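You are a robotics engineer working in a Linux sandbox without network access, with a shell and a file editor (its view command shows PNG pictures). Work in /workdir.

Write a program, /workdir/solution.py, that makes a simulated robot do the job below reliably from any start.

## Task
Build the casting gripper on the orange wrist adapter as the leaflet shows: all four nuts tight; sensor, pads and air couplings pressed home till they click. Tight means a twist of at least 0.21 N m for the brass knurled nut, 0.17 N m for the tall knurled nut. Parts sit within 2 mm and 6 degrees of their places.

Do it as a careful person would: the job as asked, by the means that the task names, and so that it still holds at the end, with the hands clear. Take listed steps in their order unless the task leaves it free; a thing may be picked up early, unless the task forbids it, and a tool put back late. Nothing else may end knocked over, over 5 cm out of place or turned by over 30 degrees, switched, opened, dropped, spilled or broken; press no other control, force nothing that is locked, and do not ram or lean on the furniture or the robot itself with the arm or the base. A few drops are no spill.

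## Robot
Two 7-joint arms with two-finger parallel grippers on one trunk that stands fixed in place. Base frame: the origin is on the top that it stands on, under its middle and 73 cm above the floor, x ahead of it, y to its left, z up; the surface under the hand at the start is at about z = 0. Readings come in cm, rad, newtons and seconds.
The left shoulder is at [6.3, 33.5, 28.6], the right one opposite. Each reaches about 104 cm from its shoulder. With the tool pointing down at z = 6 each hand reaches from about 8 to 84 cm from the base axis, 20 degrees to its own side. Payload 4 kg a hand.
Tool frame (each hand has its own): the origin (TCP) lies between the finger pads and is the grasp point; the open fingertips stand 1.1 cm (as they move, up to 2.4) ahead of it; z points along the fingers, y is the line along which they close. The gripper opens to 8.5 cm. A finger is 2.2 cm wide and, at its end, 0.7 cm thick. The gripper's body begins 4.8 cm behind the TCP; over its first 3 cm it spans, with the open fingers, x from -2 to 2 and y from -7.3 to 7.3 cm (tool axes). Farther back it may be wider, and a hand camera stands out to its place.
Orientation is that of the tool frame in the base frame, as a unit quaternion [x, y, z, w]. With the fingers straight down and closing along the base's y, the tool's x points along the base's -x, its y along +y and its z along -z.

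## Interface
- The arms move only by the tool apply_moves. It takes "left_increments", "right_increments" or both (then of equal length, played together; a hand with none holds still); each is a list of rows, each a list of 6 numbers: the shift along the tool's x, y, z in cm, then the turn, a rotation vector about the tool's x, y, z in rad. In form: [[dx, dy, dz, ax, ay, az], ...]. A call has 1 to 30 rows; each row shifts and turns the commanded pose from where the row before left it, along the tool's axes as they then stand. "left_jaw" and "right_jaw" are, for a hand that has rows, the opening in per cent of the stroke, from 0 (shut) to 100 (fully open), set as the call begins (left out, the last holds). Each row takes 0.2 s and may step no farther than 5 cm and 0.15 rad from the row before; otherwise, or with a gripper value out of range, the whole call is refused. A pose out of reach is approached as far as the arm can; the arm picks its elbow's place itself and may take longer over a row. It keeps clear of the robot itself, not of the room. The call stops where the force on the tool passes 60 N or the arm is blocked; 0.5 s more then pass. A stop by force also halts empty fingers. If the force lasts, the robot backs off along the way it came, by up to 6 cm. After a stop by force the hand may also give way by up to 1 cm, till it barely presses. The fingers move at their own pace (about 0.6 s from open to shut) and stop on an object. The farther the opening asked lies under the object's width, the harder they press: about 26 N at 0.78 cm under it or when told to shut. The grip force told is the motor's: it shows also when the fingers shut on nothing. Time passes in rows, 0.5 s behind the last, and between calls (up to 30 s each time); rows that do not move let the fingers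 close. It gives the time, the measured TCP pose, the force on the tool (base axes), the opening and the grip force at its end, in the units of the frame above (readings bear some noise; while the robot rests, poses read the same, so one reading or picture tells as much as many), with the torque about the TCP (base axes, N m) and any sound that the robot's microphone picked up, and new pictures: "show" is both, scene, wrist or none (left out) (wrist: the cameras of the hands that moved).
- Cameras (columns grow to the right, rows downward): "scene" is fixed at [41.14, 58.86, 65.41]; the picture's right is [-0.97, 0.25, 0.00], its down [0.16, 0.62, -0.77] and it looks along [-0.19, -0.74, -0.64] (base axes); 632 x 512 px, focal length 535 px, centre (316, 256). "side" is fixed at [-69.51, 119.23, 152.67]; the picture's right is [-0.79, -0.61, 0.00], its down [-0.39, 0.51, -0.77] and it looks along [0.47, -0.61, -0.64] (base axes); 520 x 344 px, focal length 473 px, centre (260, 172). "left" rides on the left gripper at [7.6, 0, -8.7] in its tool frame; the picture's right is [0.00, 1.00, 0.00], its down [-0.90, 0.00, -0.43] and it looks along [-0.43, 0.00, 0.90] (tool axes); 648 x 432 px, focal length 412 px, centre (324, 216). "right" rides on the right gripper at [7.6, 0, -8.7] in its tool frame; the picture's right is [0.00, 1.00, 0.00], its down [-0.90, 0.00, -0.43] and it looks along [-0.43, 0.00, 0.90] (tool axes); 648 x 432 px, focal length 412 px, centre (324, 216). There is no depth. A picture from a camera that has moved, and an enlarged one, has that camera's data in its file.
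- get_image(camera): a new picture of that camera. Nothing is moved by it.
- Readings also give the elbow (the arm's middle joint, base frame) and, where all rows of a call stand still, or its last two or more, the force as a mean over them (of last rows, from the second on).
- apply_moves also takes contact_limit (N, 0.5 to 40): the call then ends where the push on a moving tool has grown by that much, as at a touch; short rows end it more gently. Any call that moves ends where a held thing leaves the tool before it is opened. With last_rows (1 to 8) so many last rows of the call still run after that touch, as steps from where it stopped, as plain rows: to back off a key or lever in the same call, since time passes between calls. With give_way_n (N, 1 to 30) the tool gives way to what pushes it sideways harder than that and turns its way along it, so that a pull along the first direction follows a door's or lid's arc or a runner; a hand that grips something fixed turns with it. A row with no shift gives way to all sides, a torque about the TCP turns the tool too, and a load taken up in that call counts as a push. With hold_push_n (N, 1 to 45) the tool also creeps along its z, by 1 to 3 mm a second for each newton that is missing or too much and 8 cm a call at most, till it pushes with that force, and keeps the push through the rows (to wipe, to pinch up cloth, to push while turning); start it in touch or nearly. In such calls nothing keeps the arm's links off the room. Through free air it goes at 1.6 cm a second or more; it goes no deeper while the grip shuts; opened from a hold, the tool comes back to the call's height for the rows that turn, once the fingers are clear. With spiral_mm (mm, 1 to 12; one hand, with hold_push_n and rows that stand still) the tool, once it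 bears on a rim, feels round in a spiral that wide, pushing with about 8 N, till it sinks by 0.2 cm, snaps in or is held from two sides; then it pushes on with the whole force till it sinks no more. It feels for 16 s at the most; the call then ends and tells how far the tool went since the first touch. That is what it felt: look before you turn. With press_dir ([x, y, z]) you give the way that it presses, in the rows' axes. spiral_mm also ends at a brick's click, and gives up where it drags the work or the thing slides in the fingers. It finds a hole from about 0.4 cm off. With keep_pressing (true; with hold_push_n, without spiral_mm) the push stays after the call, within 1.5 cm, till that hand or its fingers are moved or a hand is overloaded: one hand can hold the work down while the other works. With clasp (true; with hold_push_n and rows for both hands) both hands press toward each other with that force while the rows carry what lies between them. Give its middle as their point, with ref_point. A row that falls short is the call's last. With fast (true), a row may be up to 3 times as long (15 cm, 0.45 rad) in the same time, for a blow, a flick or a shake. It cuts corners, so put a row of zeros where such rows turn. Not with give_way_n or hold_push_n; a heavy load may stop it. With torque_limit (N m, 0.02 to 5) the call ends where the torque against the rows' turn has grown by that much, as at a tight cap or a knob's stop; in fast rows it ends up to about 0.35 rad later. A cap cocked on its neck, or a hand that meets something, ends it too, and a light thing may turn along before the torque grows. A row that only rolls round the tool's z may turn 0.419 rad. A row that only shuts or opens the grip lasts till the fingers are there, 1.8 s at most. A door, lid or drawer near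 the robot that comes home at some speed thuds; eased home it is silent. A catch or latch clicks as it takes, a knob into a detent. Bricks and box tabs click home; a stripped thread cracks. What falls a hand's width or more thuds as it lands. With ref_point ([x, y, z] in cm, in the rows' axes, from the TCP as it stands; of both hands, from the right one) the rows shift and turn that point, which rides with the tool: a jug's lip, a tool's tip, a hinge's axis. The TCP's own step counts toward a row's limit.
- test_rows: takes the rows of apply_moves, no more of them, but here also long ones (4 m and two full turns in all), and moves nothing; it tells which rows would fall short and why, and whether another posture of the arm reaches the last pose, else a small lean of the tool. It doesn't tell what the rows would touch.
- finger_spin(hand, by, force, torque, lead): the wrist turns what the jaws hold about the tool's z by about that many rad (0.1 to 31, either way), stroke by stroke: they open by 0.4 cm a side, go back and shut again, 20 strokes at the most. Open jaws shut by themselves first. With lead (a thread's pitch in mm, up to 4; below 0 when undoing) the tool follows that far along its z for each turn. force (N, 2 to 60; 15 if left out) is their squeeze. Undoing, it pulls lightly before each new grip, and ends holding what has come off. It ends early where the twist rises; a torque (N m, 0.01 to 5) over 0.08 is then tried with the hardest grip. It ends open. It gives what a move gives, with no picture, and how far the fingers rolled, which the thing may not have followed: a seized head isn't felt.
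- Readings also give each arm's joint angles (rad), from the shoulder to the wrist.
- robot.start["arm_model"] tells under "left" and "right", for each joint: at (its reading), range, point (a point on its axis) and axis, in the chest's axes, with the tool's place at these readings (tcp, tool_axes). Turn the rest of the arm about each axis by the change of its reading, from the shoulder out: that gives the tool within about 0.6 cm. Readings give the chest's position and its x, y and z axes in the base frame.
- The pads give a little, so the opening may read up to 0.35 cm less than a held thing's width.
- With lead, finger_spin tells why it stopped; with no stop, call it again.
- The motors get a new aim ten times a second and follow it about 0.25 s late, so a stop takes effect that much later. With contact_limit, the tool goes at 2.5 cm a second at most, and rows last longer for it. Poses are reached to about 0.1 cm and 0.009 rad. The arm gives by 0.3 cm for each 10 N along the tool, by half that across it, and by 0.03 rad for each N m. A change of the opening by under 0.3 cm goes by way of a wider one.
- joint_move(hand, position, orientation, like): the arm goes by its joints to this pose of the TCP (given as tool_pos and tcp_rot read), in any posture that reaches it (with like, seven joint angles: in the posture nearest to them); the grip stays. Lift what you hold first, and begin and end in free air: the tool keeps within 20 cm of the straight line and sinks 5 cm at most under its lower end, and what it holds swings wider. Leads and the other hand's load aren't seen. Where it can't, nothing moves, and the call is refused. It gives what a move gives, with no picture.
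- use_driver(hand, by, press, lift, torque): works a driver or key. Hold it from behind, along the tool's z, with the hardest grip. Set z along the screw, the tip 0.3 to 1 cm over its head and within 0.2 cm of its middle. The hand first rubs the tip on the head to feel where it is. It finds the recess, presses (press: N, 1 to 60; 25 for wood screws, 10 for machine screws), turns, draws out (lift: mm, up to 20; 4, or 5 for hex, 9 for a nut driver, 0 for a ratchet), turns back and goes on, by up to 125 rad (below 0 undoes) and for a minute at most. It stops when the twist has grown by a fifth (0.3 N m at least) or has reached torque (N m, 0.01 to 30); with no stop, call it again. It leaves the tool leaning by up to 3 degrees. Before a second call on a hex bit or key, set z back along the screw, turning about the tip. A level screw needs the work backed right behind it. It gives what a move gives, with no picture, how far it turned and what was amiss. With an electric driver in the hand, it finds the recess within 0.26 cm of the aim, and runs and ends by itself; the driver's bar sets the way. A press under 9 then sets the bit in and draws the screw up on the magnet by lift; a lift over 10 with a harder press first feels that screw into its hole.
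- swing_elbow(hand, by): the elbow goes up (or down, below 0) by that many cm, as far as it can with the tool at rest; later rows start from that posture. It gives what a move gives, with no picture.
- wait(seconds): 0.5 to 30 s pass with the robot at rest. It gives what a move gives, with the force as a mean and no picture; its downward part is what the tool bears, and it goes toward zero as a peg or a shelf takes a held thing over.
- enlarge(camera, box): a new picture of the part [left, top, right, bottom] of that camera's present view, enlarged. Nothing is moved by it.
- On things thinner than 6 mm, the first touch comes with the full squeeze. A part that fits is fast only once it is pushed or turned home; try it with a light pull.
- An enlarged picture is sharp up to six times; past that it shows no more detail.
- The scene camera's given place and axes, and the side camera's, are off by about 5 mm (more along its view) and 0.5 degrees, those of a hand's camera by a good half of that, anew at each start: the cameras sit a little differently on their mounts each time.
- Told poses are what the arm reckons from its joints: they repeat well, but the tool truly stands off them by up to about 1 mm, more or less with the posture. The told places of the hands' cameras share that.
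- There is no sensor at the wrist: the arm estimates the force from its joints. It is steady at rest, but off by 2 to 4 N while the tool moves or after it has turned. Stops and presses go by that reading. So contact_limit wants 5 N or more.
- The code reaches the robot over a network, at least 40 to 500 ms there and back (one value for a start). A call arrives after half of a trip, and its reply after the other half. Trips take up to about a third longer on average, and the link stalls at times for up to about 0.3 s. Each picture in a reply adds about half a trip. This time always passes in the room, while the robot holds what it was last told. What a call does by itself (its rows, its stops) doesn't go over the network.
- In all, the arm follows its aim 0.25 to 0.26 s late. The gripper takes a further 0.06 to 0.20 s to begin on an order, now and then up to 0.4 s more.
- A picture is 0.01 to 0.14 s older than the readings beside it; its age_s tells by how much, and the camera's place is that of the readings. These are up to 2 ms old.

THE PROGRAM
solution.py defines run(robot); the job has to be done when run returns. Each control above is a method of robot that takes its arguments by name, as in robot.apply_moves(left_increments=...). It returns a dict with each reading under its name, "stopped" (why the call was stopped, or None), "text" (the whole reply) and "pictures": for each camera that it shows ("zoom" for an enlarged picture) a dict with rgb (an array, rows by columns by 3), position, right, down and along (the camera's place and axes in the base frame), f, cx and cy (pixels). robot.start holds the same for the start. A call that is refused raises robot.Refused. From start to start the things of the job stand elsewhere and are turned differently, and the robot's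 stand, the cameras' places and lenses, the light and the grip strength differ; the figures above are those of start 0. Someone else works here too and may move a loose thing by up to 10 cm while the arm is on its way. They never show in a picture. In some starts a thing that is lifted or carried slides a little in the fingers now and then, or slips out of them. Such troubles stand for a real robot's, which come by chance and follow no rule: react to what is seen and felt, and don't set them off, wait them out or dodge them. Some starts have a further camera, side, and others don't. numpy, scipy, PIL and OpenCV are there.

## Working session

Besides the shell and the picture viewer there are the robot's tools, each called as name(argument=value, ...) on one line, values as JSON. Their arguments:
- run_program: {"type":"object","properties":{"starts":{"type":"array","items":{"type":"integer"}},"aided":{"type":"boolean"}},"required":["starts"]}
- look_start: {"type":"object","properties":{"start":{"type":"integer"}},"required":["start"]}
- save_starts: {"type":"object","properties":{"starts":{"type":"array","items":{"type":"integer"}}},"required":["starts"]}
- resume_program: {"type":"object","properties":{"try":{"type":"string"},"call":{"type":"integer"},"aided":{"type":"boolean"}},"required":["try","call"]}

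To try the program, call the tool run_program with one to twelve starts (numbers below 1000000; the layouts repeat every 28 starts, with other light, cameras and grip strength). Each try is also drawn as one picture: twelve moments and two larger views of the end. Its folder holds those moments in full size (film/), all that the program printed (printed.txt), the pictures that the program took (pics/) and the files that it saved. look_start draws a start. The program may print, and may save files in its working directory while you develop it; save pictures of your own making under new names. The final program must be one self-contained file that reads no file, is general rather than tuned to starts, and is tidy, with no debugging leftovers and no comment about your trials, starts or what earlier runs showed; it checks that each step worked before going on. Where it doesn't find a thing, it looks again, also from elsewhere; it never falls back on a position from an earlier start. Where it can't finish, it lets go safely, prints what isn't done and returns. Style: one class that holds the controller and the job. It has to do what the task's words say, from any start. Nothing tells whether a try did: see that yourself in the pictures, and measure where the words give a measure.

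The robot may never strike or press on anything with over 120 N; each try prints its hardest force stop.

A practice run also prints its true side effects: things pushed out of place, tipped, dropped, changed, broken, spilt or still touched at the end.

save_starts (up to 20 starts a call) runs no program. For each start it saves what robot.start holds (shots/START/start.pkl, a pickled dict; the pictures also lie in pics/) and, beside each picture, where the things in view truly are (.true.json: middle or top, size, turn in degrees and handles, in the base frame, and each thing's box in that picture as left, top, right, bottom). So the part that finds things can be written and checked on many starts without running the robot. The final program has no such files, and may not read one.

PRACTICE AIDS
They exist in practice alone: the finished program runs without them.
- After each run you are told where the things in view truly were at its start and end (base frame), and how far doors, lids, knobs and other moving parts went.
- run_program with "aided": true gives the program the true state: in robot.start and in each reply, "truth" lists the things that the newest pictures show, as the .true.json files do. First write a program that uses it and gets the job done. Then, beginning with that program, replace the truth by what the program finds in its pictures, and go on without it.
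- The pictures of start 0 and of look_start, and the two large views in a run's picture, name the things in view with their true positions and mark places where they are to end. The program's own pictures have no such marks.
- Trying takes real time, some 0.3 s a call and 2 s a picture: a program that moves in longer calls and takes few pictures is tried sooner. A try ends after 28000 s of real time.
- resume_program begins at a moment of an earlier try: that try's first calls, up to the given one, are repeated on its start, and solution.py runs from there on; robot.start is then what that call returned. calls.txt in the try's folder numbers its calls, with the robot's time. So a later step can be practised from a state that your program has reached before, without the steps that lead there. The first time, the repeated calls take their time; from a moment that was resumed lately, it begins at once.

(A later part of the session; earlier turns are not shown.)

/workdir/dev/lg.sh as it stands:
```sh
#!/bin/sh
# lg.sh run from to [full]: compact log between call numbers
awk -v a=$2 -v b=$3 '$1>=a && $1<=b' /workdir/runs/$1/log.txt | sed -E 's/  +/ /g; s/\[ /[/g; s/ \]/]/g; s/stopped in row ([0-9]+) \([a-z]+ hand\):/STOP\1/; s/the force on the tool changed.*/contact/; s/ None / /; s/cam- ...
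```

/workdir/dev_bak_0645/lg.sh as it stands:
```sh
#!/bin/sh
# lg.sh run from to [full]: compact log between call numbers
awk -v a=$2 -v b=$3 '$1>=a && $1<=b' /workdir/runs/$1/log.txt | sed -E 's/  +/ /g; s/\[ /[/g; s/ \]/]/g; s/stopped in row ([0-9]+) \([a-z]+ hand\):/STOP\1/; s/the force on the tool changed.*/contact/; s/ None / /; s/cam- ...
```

run_program(starts=[176,178,180,181,185,186,188,190], aided=true)

```text
start 176: the program ran to its end; ended at 1275 s after 428 calls; force stops 0; side effects: none; picture: runs/023_start176/film.png
truly, at the start (base frame, cm): centring ring middle [34.7, 2.3, 2.1], turned 10.0 degrees; gripper body middle [13.0, -16.2, 3.2], turned 148.0 degrees; gripper finger middle [41.1, -29.8, 2.2], turned 133.0 degrees; gripper finger middle [30.0, -33.1, 3.0], turned -59.0 degrees; part sensor middle [30.0, 19.5, 1.4], turned 65.0 degrees; blue air coupling middle [17.8, 14.6, 0.9], turned -93.0 degrees; red air coupling middle [42.6, -3.4, 1.7], turned 116.0 degrees; brass knurled nut middle [34.5, -58.7, 1.3], turned 88.0 degrees; brass knurled nut middle [18.8, -40.3, 1.0], turned -120.0 degrees; tall knurled nut middle [48.7, -46.7, 1.9], turned 168.0 degrees; tall knurled nut middle [24.0, -36.8, 3.4], turned -4.0 degrees; nylon finger pad middle [40.9, 20.5, 1.1], turned 8.0 degrees; nylon finger pad middle [46.2, -18.8, 1.1], turned 173.0 degrees; leaflet middle [59.9, -21.8, 13.3], turned -90.0 degrees; parts board middle [33.8, -43.5, 0.8], turned -90.0 degrees; parts board middle [33.8, 7.5, 0.8], turned -90.0 degrees
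truly, at the end (base frame, cm): centring ring middle [35.8, -18.1, 5.2], turned -47.0 degrees; gripper body middle [35.8, -18.1, 8.4], turned 90.0 degrees; gripper finger middle [35.8, -22.7, 11.6], turned -90.0 degrees; gripper finger middle [35.8, -13.4, 11.6], turned 90.0 degrees; part sensor middle [35.8, -18.1, 9.0], turned 35.0 degrees; blue air coupling middle [30.2, -14.8, 5.9], turned -105.0 degrees; red air coupling middle [30.2, -21.2, 5.9], turned 116.0 degrees; brass knurled nut middle [35.8, -29.8, 6.9], turned -9.0 degrees; brass knurled nut middle [35.8, -6.2, 6.9], turned -94.0 degrees; tall knurled nut middle [35.8, -24.5, 12.2], turned -96.0 degrees; tall knurled nut middle [35.8, -11.7, 12.2], turned -79.0 degrees; nylon finger pad middle [35.8, -15.4, 13.9], turned -22.0 degrees; nylon finger pad middle [35.8, -20.7, 13.9], turned -157.0 degrees; valve spring middle [23.8, 38.5, 2.9], turned 90.0 degrees; knurled valve cap middle [23.8, 33.0, 2.8], turned 90.0 degrees; knurled pump nut middle [31.3, 32.5, 2.8], turned 90.0 degrees
The gripper is built.
t 1275 calls 428 cpu 74

start 178: the program ran to its end; ended at 340 s after 137 calls; force stops 0; side effects: gr body is still touched; picture: runs/023_start178/film.png
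truly, at the start (base frame, cm): centring ring middle [14.4, 27.0, 0.6], turned -20.0 degrees; gripper body middle [17.9, -4.2, 3.2], turned -96.0 degrees; gripper finger middle [9.3, -14.0, 2.2], turned -26.0 degrees; gripper finger middle [26.1, -12.3, 2.9], turned 90.0 degrees; part sensor middle [42.7, 20.3, 1.4], turned 30.0 degrees; blue air coupling middle [46.0, 29.6, 1.7], turned 92.0 degrees; red air coupling middle [8.6, -2.6, 1.7], turned -29.0 degrees; brass knurled nut middle [37.9, -4.4, 1.8], turned -140.0 degrees; brass knurled nut middle [36.0, -16.4, 1.0], turned 154.0 degrees; tall knurled nut middle [27.6, -23.8, 3.4], turned -22.0 degrees; tall knurled nut middle [24.4, -40.1, 1.9], turned -173.0 degrees; nylon finger pad middle [28.5, 16.9, 2.6], turned 111.0 degrees; nylon finger pad middle [30.9, 22.4, 2.6], turned -138.0 degrees; leaflet middle [56.7, 4.2, 13.3], turned -92.0 degrees; parts board middle [28.8, 22.5, 0.8], turned -90.0 degrees; parts board middle [27.5, -29.2, 0.8], turned -90.0 degrees
truly, at the end (base frame, cm): centring ring middle [30.8, -3.0, 5.2], turned -28.0 degrees; gripper body middle [30.8, -2.7, 12.7], turned 90.0 degrees; gripper finger middle [9.3, -14.0, 2.2], turned -26.0 degrees; gripper finger middle [37.6, 37.7, 2.2], turned 151.0 degrees; part sensor middle [42.7, 20.3, 1.4], turned 30.0 degrees; blue air coupling middle [46.0, 29.6, 1.7], turned 92.0 degrees; red air coupling middle [8.6, -2.6, 1.7], turned -29.0 degrees; brass knurled nut middle [37.9, -4.4, 1.8], turned -140.0 degrees; brass knurled nut middle [36.0, -16.4, 1.0], turned 154.0 degrees; tall knurled nut middle [27.6, -23.8, 3.4], turned -22.0 degrees; tall knurled nut middle [24.4, -40.1, 1.9], turned -173.0 degrees; nylon finger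 pad middle [28.5, 16.9, 2.6], turned 111.0 degrees; nylon finger pad middle [30.9, 22.4, 2.6], turned -138.0 degrees; parts board middle [28.8, 22.5, 0.8], turned -90.0 degrees; leaflet middle [56.7, 4.2, 13.3], turned -92.0 degrees; parts board middle [27.5, -29.2, 0.8], turned -90.0 degrees
Setback: the body does not go into its seat.
Setback: there is no place for the body.
Setback: there is no place for the body.
Setback: there is no place for the body.
Setback: there is no place for the body.
Setback: there is no place for the body.
Giving up: the setbacks do not end.
Setback: there is no place for the body.
Setback: there is no place for the body.
Setback: there is no place for the body.
Setback: there is no place for the body.
Setback: there is no place for the body.
The hands could not be taken clear.
Not fitted: body, brass nut, brass nut, sensor, finger, finger, tall nut, tall nut, pad, pad, blue coupling, red coupling.
t 340 calls 137 cpu 64

start 180: the program ran to its end; ended at 1613 s after 656 calls; force stops 0; side effects: none; picture: runs/023_start180/film.png
truly, at the start (base frame, cm): centring ring middle [26.3, 10.1, 0.6], turned -93.0 degrees; gripper body middle [22.8, -28.0, 3.2], turned -90.0 degrees; gripper finger middle [30.9, -35.4, 3.0], turned 102.0 degrees; gripper finger middle [24.0, -64.8, 2.2], turned -164.0 degrees; part sensor middle [17.1, 0.1, 1.4], turned 177.0 degrees; blue air coupling middle [40.0, -14.8, 1.7], turned 170.0 degrees; red air coupling middle [13.6, 7.1, 1.7], turned -175.0 degrees; brass knurled nut middle [15.2, -54.2, 1.0], turned 1.0 degrees; brass knurled nut middle [48.4, -56.6, 1.0], turned -132.0 degrees; tall knurled nut middle [16.5, -58.4, 1.9], turned 73.0 degrees; tall knurled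 nut middle [36.2, -59.8, 3.4], turned 72.0 degrees; nylon finger pad middle [32.3, -7.8, 2.6], turned 73.0 degrees; nylon finger pad middle [17.7, -20.1, 1.1], turned 45.0 degrees; parts board middle [32.8, -52.7, 0.8], turned -85.0 degrees; parts board middle [34.9, -3.1, 0.8], turned -90.0 degrees; leaflet middle [59.4, -24.7, 13.3], turned -88.0 degrees
truly, at the end (base frame, cm): centring ring middle [35.8, -28.0, 5.2], turned -155.0 degrees; gripper body middle [35.8, -28.0, 8.4], turned 90.0 degrees; gripper finger middle [35.8, -32.7, 11.6], turned -90.0 degrees; gripper finger middle [35.8, -23.3, 11.6], turned 90.0 degrees; part sensor middle [35.8, -28.0, 9.0], turned 99.0 degrees; blue air coupling middle [30.2, -24.8, 5.9], turned -11.0 degrees; red air coupling middle [30.2, -31.2, 5.9], turned -114.0 degrees; brass knurled nut middle [35.8, -39.8, 6.9], turned 114.0 degrees; brass knurled nut middle [35.8, -16.2, 6.9], turned -16.0 degrees; tall knurled nut middle [35.8, -34.4, 12.2], turned 109.0 degrees; tall knurled nut middle [35.7, -21.6, 12.2], turned -118.0 degrees; nylon finger pad middle [35.8, -25.3, 13.9], turned 103.0 degrees; nylon finger pad middle [35.8, -30.7, 13.9], turned 91.0 degrees; pump flange middle [35.1, 31.0, 2.4], turned -90.0 degrees; pump liner middle [43.8, 32.0, 2.4], turned 90.0 degrees; knurled pump nut middle [37.3, 22.5, 2.8], turned 90.0 degrees
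Setback: dropped on purpose.
Setback: the sensor is no longer where it was.
Setback: the blue coupling is no longer where it was.
Setback: the red coupling is no longer where it was.
Setback: the red coupling is no longer where it was.
The gripper is built.
t 1612 calls 656 cpu 138

start 181: the program ran to its end; ended at 1354 s after 489 calls; force stops 0; side effects: none; picture: runs/023_start181/film.png
truly, at the start (base frame, cm): centring ring middle [21.8, 4.1, 1.2], turned -97.0 degrees; gripper body middle [10.2, -20.3, 3.2], turned 12.0 degrees; gripper finger middle [43.1, -48.0, 3.0], turned -100.0 degrees; gripper finger middle [48.3, -59.6, 3.0], turned 146.0 degrees; part sensor middle [36.6, 9.0, 1.4], turned -92.0 degrees; blue air coupling middle [27.9, -14.8, 1.7], turned -75.0 degrees; red air coupling middle [43.6, 10.0, 1.7], turned 174.0 degrees; brass knurled nut middle [28.7, -38.8, 1.0], turned 77.0 degrees; brass knurled nut middle [14.9, -49.7, 1.0], turned -41.0 degrees; tall knurled nut middle [24.8, -30.7, 1.9], turned 127.0 degrees; tall knurled nut middle [13.4, -42.3, 1.9], turned 37.0 degrees; nylon finger pad middle [18.7, -6.3, 1.1], turned 101.0 degrees; nylon finger pad middle [16.2, -0.6, 1.1], turned -3.0 degrees; parts board middle [33.6, -57.4, 0.8], turned -96.0 degrees; parts board middle [35.1, -3.3, 0.8], turned -94.0 degrees; leaflet middle [62.9, -30.2, 13.3], turned -90.0 degrees
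truly, at the end (base frame, cm): centring ring middle [35.8, -28.0, 5.2], turned 129.0 degrees; gripper body middle [35.8, -28.0, 8.4], turned 90.0 degrees; gripper finger middle [35.9, -23.4, 11.6], turned 89.0 degrees; gripper finger middle [35.8, -32.7, 11.6], turned -90.0 degrees; part sensor middle [35.8, -28.0, 9.0], turned -123.0 degrees; blue air coupling middle [30.2, -24.8, 5.9], turned -135.0 degrees; red air coupling middle [30.2, -31.2, 5.9], turned -141.0 degrees; brass knurled nut middle [35.8, -16.2, 6.9], turned 66.0 degrees; brass knurled nut middle [35.8, -39.8, 6.9], turned 159.0 degrees; tall knurled nut middle [35.8, -21.6, 12.2], turned -84.0 degrees; tall knurled nut middle [35.8, -34.4, 12.2], turned 27.0 degrees; nylon finger pad middle [35.9, -30.7, 13.9], turned 26.0 degrees; nylon finger pad middle [35.8, -25.4, 13.9], turned -33.0 degrees; valve spring middle [23.8, 28.5, 2.9], turned 90.0 degrees; knurled valve cap middle [23.8, 23.0, 2.8], turned 90.0 degrees; knurled pump nut middle [31.3, 22.5, 2.8], turned 90.0 degrees
Setback: the ring does not go into its seat.
The gripper is built.
t 1354 calls 489 cpu 71

start 185: the program ran to its end; ended at 1182 s after 430 calls; force stops 0; side effects: none; picture: runs/023_start185/film.png
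truly, at the start (base frame, cm): centring ring middle [16.4, -12.1, 0.6], turned -53.0 degrees; gripper body middle [23.9, -28.5, 3.2], turned -89.0 degrees; gripper finger middle [18.3, -67.4, 3.1], turned 134.0 degrees; gripper finger middle [14.4, -56.0, 3.7], turned 86.0 degrees; part sensor middle [46.8, -16.7, 1.4], turned -111.0 degrees; blue air coupling middle [45.5, 9.0, 1.7], turned 4.0 degrees; red air coupling middle [48.4, 2.3, 1.7], turned -70.0 degrees; brass knurled nut middle [44.6, -42.5, 1.0], turned 64.0 degrees; brass knurled nut middle [21.6, -54.4, 2.5], turned -173.0 degrees; tall knurled nut middle [39.3, -55.4, 1.9], turned 33.0 degrees; tall knurled nut middle [42.1, -26.2, 2.7], turned 78.0 degrees; nylon finger pad middle [30.3, -9.2, 2.6], turned -176.0 degrees; nylon finger pad middle [15.8, -26.0, 1.1], turned 46.0 degrees; leaflet middle [62.0, -21.6, 13.3], turned -92.0 degrees; parts board middle [24.9, -54.3, 0.8], turned -69.0 degrees; parts board middle [33.4, -2.1, 0.8], turned -87.0 degrees
truly, at the end (base frame, cm): centring ring middle [35.8, -28.0, 5.2], turned -37.0 degrees; gripper body middle [35.9, -27.9, 8.4], turned 90.0 degrees; gripper finger middle [35.9, -23.3, 11.6], turned 90.0 degrees; gripper finger middle [35.9, -32.6, 11.6], turned -90.0 degrees; part sensor middle [35.9, -27.9, 9.0], turned -10.0 degrees; blue air coupling middle [30.2, -24.8, 5.9], turned -140.0 degrees; red air coupling middle [30.2, -31.2, 5.9], turned 158.0 degrees; brass knurled nut middle [35.8, -16.2, 6.9], turned 70.0 degrees; brass knurled nut middle [35.8, -39.8, 6.9], turned -127.0 degrees; tall knurled nut middle [35.9, -34.3, 12.2], turned 15.0 degrees; tall knurled nut middle [35.9, -21.5, 12.2], turned 144.0 degrees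; nylon finger pad middle [35.9, -25.3, 13.9], turned 6.0 degrees; nylon finger pad middle [35.9, -30.6, 13.9], turned 16.0 degrees; parts board middle [24.9, -54.3, 0.8], turned -69.0 degrees; valve spring middle [23.8, 28.5, 2.9], turned 90.0 degrees; knurled valve cap middle [23.8, 23.0, 2.8], turned 90.0 degrees
Setback: the body slipped out of the right hand.
Setback: the finger slipped out of the right hand.
The gripper is built.
t 1182 calls 430 cpu 93

start 186: the program ran to its end; ended at 1215 s after 456 calls; force stops 0; side effects: none; picture: runs/023_start186/film.png
truly, at the start (base frame, cm): centring ring middle [35.9, -32.9, 0.6], turned 133.0 degrees; gripper body middle [10.6, -62.0, 3.2], turned -88.0 degrees; gripper finger middle [37.5, -37.3, 2.2], turned 12.0 degrees; gripper finger middle [24.8, -60.8, 2.2], turned 79.0 degrees; part sensor middle [39.3, -45.1, 1.4], turned -16.0 degrees; blue air coupling middle [6.9, -45.8, 1.7], turned 72.0 degrees; red air coupling middle [41.6, -12.4, 1.7], turned -17.0 degrees; brass knurled nut middle [32.4, -71.7, 2.5], turned -151.0 degrees; brass knurled nut middle [20.0, -62.5, 1.0], turned 0.0 degrees; tall knurled nut middle [29.9, -86.4, 1.9], turned -21.0 degrees; tall knurled nut middle [45.9, -70.8, 1.9], turned -5.0 degrees; nylon finger pad middle [22.7, -8.5, 1.1], turned 154.0 degrees; nylon finger pad middle [18.6, -54.1, 1.1], turned -151.0 degrees; pump rotor middle [38.8, 4.0, 3.7], turned 90.0 degrees; knurled pump nut middle [32.3, 2.5, 2.8], turned 90.0 degrees; pump liner middle [38.8, 12.0, 2.4], turned 90.0 degrees
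truly, at the end (base frame, cm): centring ring middle [30.8, -48.0, 5.2], turned 150.0 degrees; gripper body middle [30.9, -48.0, 8.4], turned 90.0 degrees; gripper finger middle [30.9, -43.3, 11.6], turned 90.0 degrees; gripper finger middle [30.9, -52.6, 11.6], turned -90.0 degrees; part sensor middle [30.9, -48.0, 9.0], turned 75.0 degrees; blue air coupling middle [25.2, -44.8, 5.9], turned 135.0 degrees; red air coupling middle [25.2, -51.2, 5.9], turned -62.0 degrees; brass knurled nut middle [30.8, -59.8, 6.9], turned 82.0 degrees; brass knurled nut middle [30.8, -36.2, 6.9], turned 17.0 degrees; tall knurled nut middle [30.9, -54.4, 12.2], turned -36.0 degrees; tall knurled nut middle [30.9, -41.6, 12.2], turned 42.0 degrees; nylon finger pad middle [30.9, -45.3, 13.9], turned 94.0 degrees; nylon finger pad middle [30.9, -50.6, 13.9], turned 104.0 degrees; parts board middle [28.8, -22.5, 0.8], turned -90.0 degrees; valve piston middle [18.8, 13.5, 3.6], turned 90.0 degrees; pump flange middle [30.1, 11.0, 2.4], turned -90.0 degrees
Setback: the right hand did not get hold of the blue coupling.
The gripper is built.
t 1214 calls 456 cpu 84

start 188: the program ran to its end; ended at 1074 s after 409 calls; force stops 0; side effects: none; picture: runs/023_start188/film.png
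truly, at the start (base frame, cm): centring ring middle [36.9, -25.0, 2.1], turned 122.0 degrees; gripper body middle [12.2, -67.4, 3.2], turned -13.0 degrees; gripper finger middle [37.0, -97.9, 1.2], turned -10.0 degrees; gripper finger middle [45.8, -66.5, 2.2], turned 85.0 degrees; part sensor middle [36.7, -42.2, 1.4], turned -31.0 degrees; blue air coupling middle [19.6, -52.6, 1.7], turned -69.0 degrees; red air coupling middle [16.7, -33.9, 2.2], turned -131.0 degrees; brass knurled nut middle [42.6, -55.5, 1.8], turned -4.0 degrees; brass knurled nut middle [24.8, -55.0, 1.0], turned -132.0 degrees; nylon finger pad middle [21.5, -19.9, 1.1], turned -11.0 degrees; nylon finger pad middle [42.8, -45.9, 1.1], turned 167.0 degrees; leaflet middle [61.0, -57.9, 13.3], turned -91.0 degrees; pump rotor middle [43.8, -6.0, 3.7], turned 90.0 degrees; knurled pump nut middle [37.3, -7.5, 2.8], turned 90.0 degrees; pump liner middle [43.8, 2.0, 2.4], turned 90.0 degrees; knurled pump nut middle [31.3, -7.5, 2.8], turned 90.0 degrees
truly, at the end (base frame, cm): centring ring middle [35.8, -58.0, 5.2], turned 77.0 degrees; gripper body middle [35.9, -58.0, 8.4], turned 90.0 degrees; gripper finger middle [35.9, -62.7, 11.6], turned -90.0 degrees; gripper finger middle [35.9, -53.3, 11.6], turned 90.0 degrees; part sensor middle [35.9, -58.0, 9.0], turned -45.0 degrees; blue air coupling middle [30.2, -54.8, 5.9], turned 172.0 degrees; red air coupling middle [30.2, -61.2, 5.9], turned 109.0 degrees; brass knurled nut middle [35.8, -46.2, 6.9], turned 20.0 degrees; brass knurled nut middle [35.8, -69.8, 6.9], turned 79.0 degrees; tall knurled nut middle [35.9, -64.4, 12.2], turned -3.0 degrees; tall knurled nut middle [35.9, -51.6, 12.2], turned 138.0 degrees; nylon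 finger pad middle [35.9, -60.7, 13.9], turned 109.0 degrees; nylon finger pad middle [35.9, -55.3, 13.9], turned -149.0 degrees; leaflet middle [63.7, 29.0, 13.3], turned -90.0 degrees; valve piston middle [23.8, 3.5, 3.6], turned 90.0 degrees; pump liner middle [43.8, 2.0, 2.4], turned 90.0 degrees
The gripper is built.
t 1074 calls 409 cpu 68

start 190: the program ran to its end; ended at 1159 s after 420 calls; force stops 0; side effects: none; picture: runs/023_start190/film.png
truly, at the start (base frame, cm): centring ring middle [40.5, -16.3, 2.1], turned -55.0 degrees; gripper body middle [19.8, -48.4, 3.2], turned 89.0 degrees; gripper finger middle [12.7, -53.1, 2.2], turned 130.0 degrees; gripper finger middle [29.1, -68.9, 3.4], turned -125.0 degrees; part sensor middle [53.1, -17.0, 1.4], turned -15.0 degrees; blue air coupling middle [41.6, -10.3, 1.7], turned -149.0 degrees; red air coupling middle [36.8, -33.0, 1.7], turned 131.0 degrees; brass knurled nut middle [48.0, -71.9, 1.0], turned 169.0 degrees; brass knurled nut middle [40.3, -80.4, 2.5], turned 78.0 degrees; tall knurled nut middle [26.7, -83.5, 3.4], turned -26.0 degrees; tall knurled nut middle [27.9, -57.3, 1.9], turned -162.0 degrees; nylon finger pad middle [35.4, -12.8, 1.1], turned 9.0 degrees; nylon finger pad middle [26.0, -31.2, 1.1], turned -41.0 degrees; pump rotor middle [43.8, 4.0, 3.7], turned 90.0 degrees; knurled pump nut middle [37.3, 2.5, 2.8], turned 90.0 degrees; parts board middle [31.6, -78.1, 0.8], turned -98.0 degrees
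truly, at the end (base frame, cm): gripper body middle [35.8, -48.1, 8.4], turned -90.0 degrees; gripper finger middle [35.9, -43.4, 11.6], turned 90.0 degrees; gripper finger middle [35.8, -52.7, 11.6], turned -90.0 degrees; part sensor middle [35.8, -48.1, 9.0], turned 179.0 degrees; blue air coupling middle [30.2, -44.8, 5.9], turned -118.0 degrees; red air coupling middle [30.2, -51.2, 5.9], turned -110.0 degrees; brass knurled nut middle [35.8, -36.2, 6.9], turned -114.0 degrees; brass knurled nut middle [35.8, -59.8, 6.9], turned 32.0 degrees; tall knurled nut middle [35.8, -41.7, 12.2], turned 95.0 degrees; tall knurled nut middle [35.8, -54.5, 12.2], turned -82.0 degrees; nylon finger pad middle [35.9, -45.4, 13.9], turned -10.0 degrees; nylon finger pad middle [35.8, -50.7, 13.9], turned -71.0 degrees; valve piston middle [23.8, 13.5, 3.6], turned 90.0 degrees; valve spring middle [23.8, 8.5, 2.9], turned 90.0 degrees; pump flange middle [35.2, 11.0, 2.4], turned -90.0 degrees
The gripper is built.
t 1159 calls 420 cpu 68
```

```bash
cd /workdir; dev/lg.sh 023_start178 108 140 full | sed -E 's/ Tz [-0-9.]*//' | cut -c1-200 | head -70
```

```text
 108 273.2 play r 8 {cl'20'} at [10.98 17.09 10.36] err [0.14 0.05 0.09] [2 2 -2] F [1 -1 0] w 2.48 q [1.4 0.7 -0.1 1.6 0. 0.9 1.7] 
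 108 273.2 > insert right step0:ring
 109 275.6 play r 7 at [30.95 -2.92 12.48] err [0.04 0.08 -0.01] [-2 2 -3] F [3 -2 0] w 2.48 q [0.8 0.4 -0.1 2. 0.1 0.7 2.4] 
 110 275.6 look r v038 
 110 275.6 in hand change [-0.02 -0.01 -0.] [-0.29 -0.01 -0.] agree [17.3 26.9] est-true [0.08 -0. -0.04] tilt 0.1 true 0 yaw -0.1 true -21.0
 110 275.6 seat motion [0.01 -0.01 -0.03] [-1. 1. 1.]
 110 275.6 > enter right . [30.83 -3.04 4.57]/[0.1 0.]
 111 279.3 play r 9 {cl'15'} at [30.93 -2.94 8.27] err [0.03 0.05 -0.1] [2 0 -4] F [1 0 -1] w 2.48 q [0.8 0.5 -0.1 2. 0.1 0.6 2.4] 
 112 280.5 play r 1 {cl'15'} at [30.97 -2.98 8.44] err [0.1 0.06 -0.03] [-2 1 1] F [1 1 1] w 2.48 q [0.8 0.5 -0.1 2. 0.1 0.6 2.4] 
 113 281.7 play r 1 {cl'15'} at [30.86 -3. 8.39] err [0.07 0.06 -0.01] [2 1 -2] F [-1 1 -2] w 2.48 q [0.8 0.5 -0.1 2. 0.1 0.6 2.4] 
 113 281.7 > work_in right . [30.83 -3.04 4.57]/[0.1 0.]
 113 281.7 off [-0.04 0. 1.02]
 114 283.6 play r 5 at [30.89 -3. 7.6] err [0.1 0.06 -0.08] [0 3 -2] F [2 -1 -2] w 2.48 q [0.8 0.5 -0.1 2. 0.1 0.6 2.4] 
 115 289.6 play r 25 at [30.79 -3.05 7.75] err [-0. 0.01 0.07] [2 5 -2] F [-2 0 -1] w 2.45 q [0.8 0.5 -0.1 2. 0.1 0.6 2.4] 
 115 289.6 off [-0.12 -0.05 0.38]
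 116 291.5 play r 6 {cl'7'} at [30.85 -2.99 7.58] err [0.06 0.07 -0.] [2 3 -2] F [1 0 2] w 2.45 q [0.8 0.5 -0.1 2. 0.1 0.6 2.4] STOP
 116 291.5 off [-0.05 0.01 0.21]
 116 291.5 < work_in True 
 116 291.5 < enter True 
 116 291.5 < insert [30.83 -3.04 4.57]/[0.1 0.] 
 117 292.9 play r 1 3.28 at [30.86 -2.99 7.58] err [0.07 0.07 -0.] [2 3 -2] F [0 1 -1] w 3.24 q [0.8 0.5 -0.1 2. 0.1 0.6 2.4] 
 117 292.9 > press_home right step0:ring [30.78 -3.02 4.6]/[0. -0.]
 118 294.3 play r 2 at [30.82 -3.04 9.31] err [0.03 0.02 -0.05] [2 1 -2] F [1 0 1] w 3.24 q [0.8 0.5 -0.1 2. 0.1 0.6 2.4] 
 119 296.0 play r 1 0 {cl'15'} at [30.83 -3.03 9.29] err [0.05 -0.01 -0.07] [-3 4 -2] F [0 0 1] w 0.0 q [0.8 0.5 -0.1 2. 0.1 0.6 2.4] 
 120 299.0 play r 16 {cl'12'} at [30.87 -3. 8.17] err [0.09 0.02 0.] [-4 3 -2] F [-1 0 2] w 0.0 q [0.8 0.5 -0.1 2. 0.1 0.6 2.4] STOP
 120 299.0 < press_home True 
 121 300.9 play r 4 at [30.92 -3. 15.72] err [0.14 0.02 0.05] [-2 2 -4] F [0 1 -2] w 0.0 q [0.8 0.4 -0.2 1.9 0.1 0.8 2.4] 
 122 300.9 look r v039 
 122 300.9 seat motion [-0.01 0.01 0.01] [0. 1. 1.]
 122 300.9 seen-seat True est-true [0.03 -0.03 0.02] tilt 0.0 true 0 yaw -0.0 true -28.0 [0. 0. 0.]
 122 300.9 > advance step1:body
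 122 300.9 > plan_for step1:body
 122 300.9 < plan_for plan(left body@[17.91 -4.24 3.2] T0 s126.7 c32 g0.67 tool [17.31 -9.54 3.33]/[165.7 -96.5] open 5.8 place None) 
 122 300.9 > take plan(left body@[17.91 -4.24 3.2] T0 s126.7 c32 g0.67 tool [17.31 -9.54 3.33]/[165.7 -96.5] open 5.8 place None)
 122 300.9 > make_way right [..]
 123 306.5 play r 18 at [25.16 -38.88 38.62] err [0.04 0.03 0.05] [5 -2 -2] F [-3 2 -6] w 0.0 q [0.2 -0.3 0.3 1.8 0.1 1.6 1.] 
 124 310.5 play l 14 5.80 at [16.61 -11.55 11.11] err [-0.48 -0.11 0.27] [-3 4 -4] F [-2 1 -1] w 5.8 q [1.1 0.8 -0.5 1.5 0.4 1.2 0.] 
 125 311.7 play l 1 5.80 at [17.14 -11.37 10.91] err [0.05 0.07 0.07] [-6 4 -3] F [-3 1 1] w 5.8 q [1.1 0.8 -0.5 1.5 0.4 1.2 0.] 
 126 311.7 look l v040 
 126 311.7 moved [0.03,0.00] body@[17.89 -4.25 3.2] T0 s59.9 est-true [-0.01 -0.05 0.] tilt 0.0 true 0 yaw 173.5 true -96.0
 127 313.9 play l 1 {cl'15'} at [17.13 -11.38 10.93] err [0.06 0.07 0.09] [-6 4 -4] F [0 0 0] w 5.8 q [1.1 0.8 -0.5 1.5 0.4 1.2 0.] 
 128 318.0 play l 2 {cl'9'} at [17.3 -9.56 3.33] err [0.02 -0.01 -0.01] [-6 4 -4] F [2 0 -1] w 5.8 q [1.1 0.9 -0.4 1.6 0.4 1. -0.] 
 129 319.9 play l 1 0 at [17.29 -9.55 3.35] err [0.01 0. 0.01] [-6 4 -4] F [2 -1 -1] w 4.39 q [1.1 0.9 -0.4 1.6 0.4 1. -0.] 
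 130 323.9 play l 9 {cl'20'} at [17.31 -9.51 10.89] err [0.03 0.04 0.05] [-6 6 2] F [-1 0 -6] w 4.39 q [1.1 0.7 -0.5 1.6 0.4 1.2 0.] 
 130 323.9 > insert left step1:body
 131 330.9 play l 29 at [30.85 2.53 14.92] err [0.03 0.22 -0.18] [2 10 -1] F [-1 4 0] w 4.39 q [0.8 0.3 0.1 2.1 -0.4 0.6 -2.] 
 132 330.9 look l v041 
 132 330.9 in hand change [0.33 0.01 2.13] [0.42 21.81 -0.56] agree [16.2 52.8] est-true [0.03 0.21 -0.02] tilt 21.8 true 20 yaw 0.7 true 90.0
 133 334.1 play l 4 at [30.94 3.08 14.9] err [0.09 0.12 -0.13] [8 2 1] F [0 1 -4] w 4.39 q [-0.1 0.4 -0.7 2.3 -1.1 0.3 -1.] 
 134 334.1 look l v042 
 134 334.1 in hand change [0.48 0.01 0.95] [0.04 10.15 0.61] agree [16. 36.9] est-true [0.06 -0.37 1.28] tilt 10.3 true 20 yaw -0.2 true 90.0
 135 337.4 play l 4 at [30.91 3.32 15.02] err [0.12 0.09 0.05] [-10 2 6] F [2 1 -1] w 4.39 q [-0.3 0.6 -0.8 2.4 -1.7 0.3 -0.3] 
 136 339.5 swing_elbow [-0. 0.5 -0.4 2.4 -1.6 0.6 -0.3] sag 0.6
 137 339.5 look l v043 
 137 339.5 in hand change [0.6 0. 0.88] [-0.12 14.8 0.21] agree [22.6 34.6] est-true [0.07 -0.49 1.2] tilt 14.5 true 20 yaw -0.2 true 90.0
 137 339.5 ! insert the body does not go into its seat
 137 339.5 ! advance the body does not go into its seat
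 137 339.5 > recover
 137 339.5 > put_aside left
 137 339.5 ! put_aside there is no place for the body
 137 339.5 ! recover there is no place for the body
 137 339.5 > recover
 137 339.5 > put_aside left
 137 339.5 ! put_aside there is no place for the body
 137 339.5 ! recover there is no place for the body
 137 339.5 > recover
 137 339.5 > put_aside left
 137 339.5 ! put_aside there is no place for the body
 137 339.5 ! recover there is no place for the body
 137 339.5 > recover
```

```bash
cd /workdir; ls dev; wc -l dev/p*.py
```

```text
_all.py
base.py
build.sh
c1.py
data.py
devlib.py
e1.py
e5.py
ed.py
explore.py
fake.py
furn.pkl
id.pkl
id_old.pkl
kin.py
lg.sh
m1.pkl
m1.py
m2.pkl
m2.py
m3.py
m4.py
mk.sh
p0_head.py
p1_shapes.py
p2_parts.py
p3_vision.py
p4_space.py
p5_find.py
p5b_identify.py
p5c_grasp.py
p6_motion.py
p7_survey.py
p8_plan.py
p9_job.py
rl.py
sheet.py
t1.py
t_body.py
t_cal.py
t_cal2.py
t_drift.py
t_dry.py
t_hold.py
t_hold2.py
t_id.py
t_lying.py
t_plan.py
t_seat.py
t_top.py
v_id.py
w1.py
x_body.py
x_ring.py
   193 dev/p0_head.py
   158 dev/p1_shapes.py
    84 dev/p2_parts.py
   175 dev/p3_vision.py
   133 dev/p4_space.py
   153 dev/p5_find.py
   198 dev/p5b_identify.py
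   143 dev/p5c_grasp.py
   280 dev/p6_motion.py
   167 dev/p7_survey.py
   163 dev/p8_plan.py
   429 dev/p9_job.py
  2276 total
```

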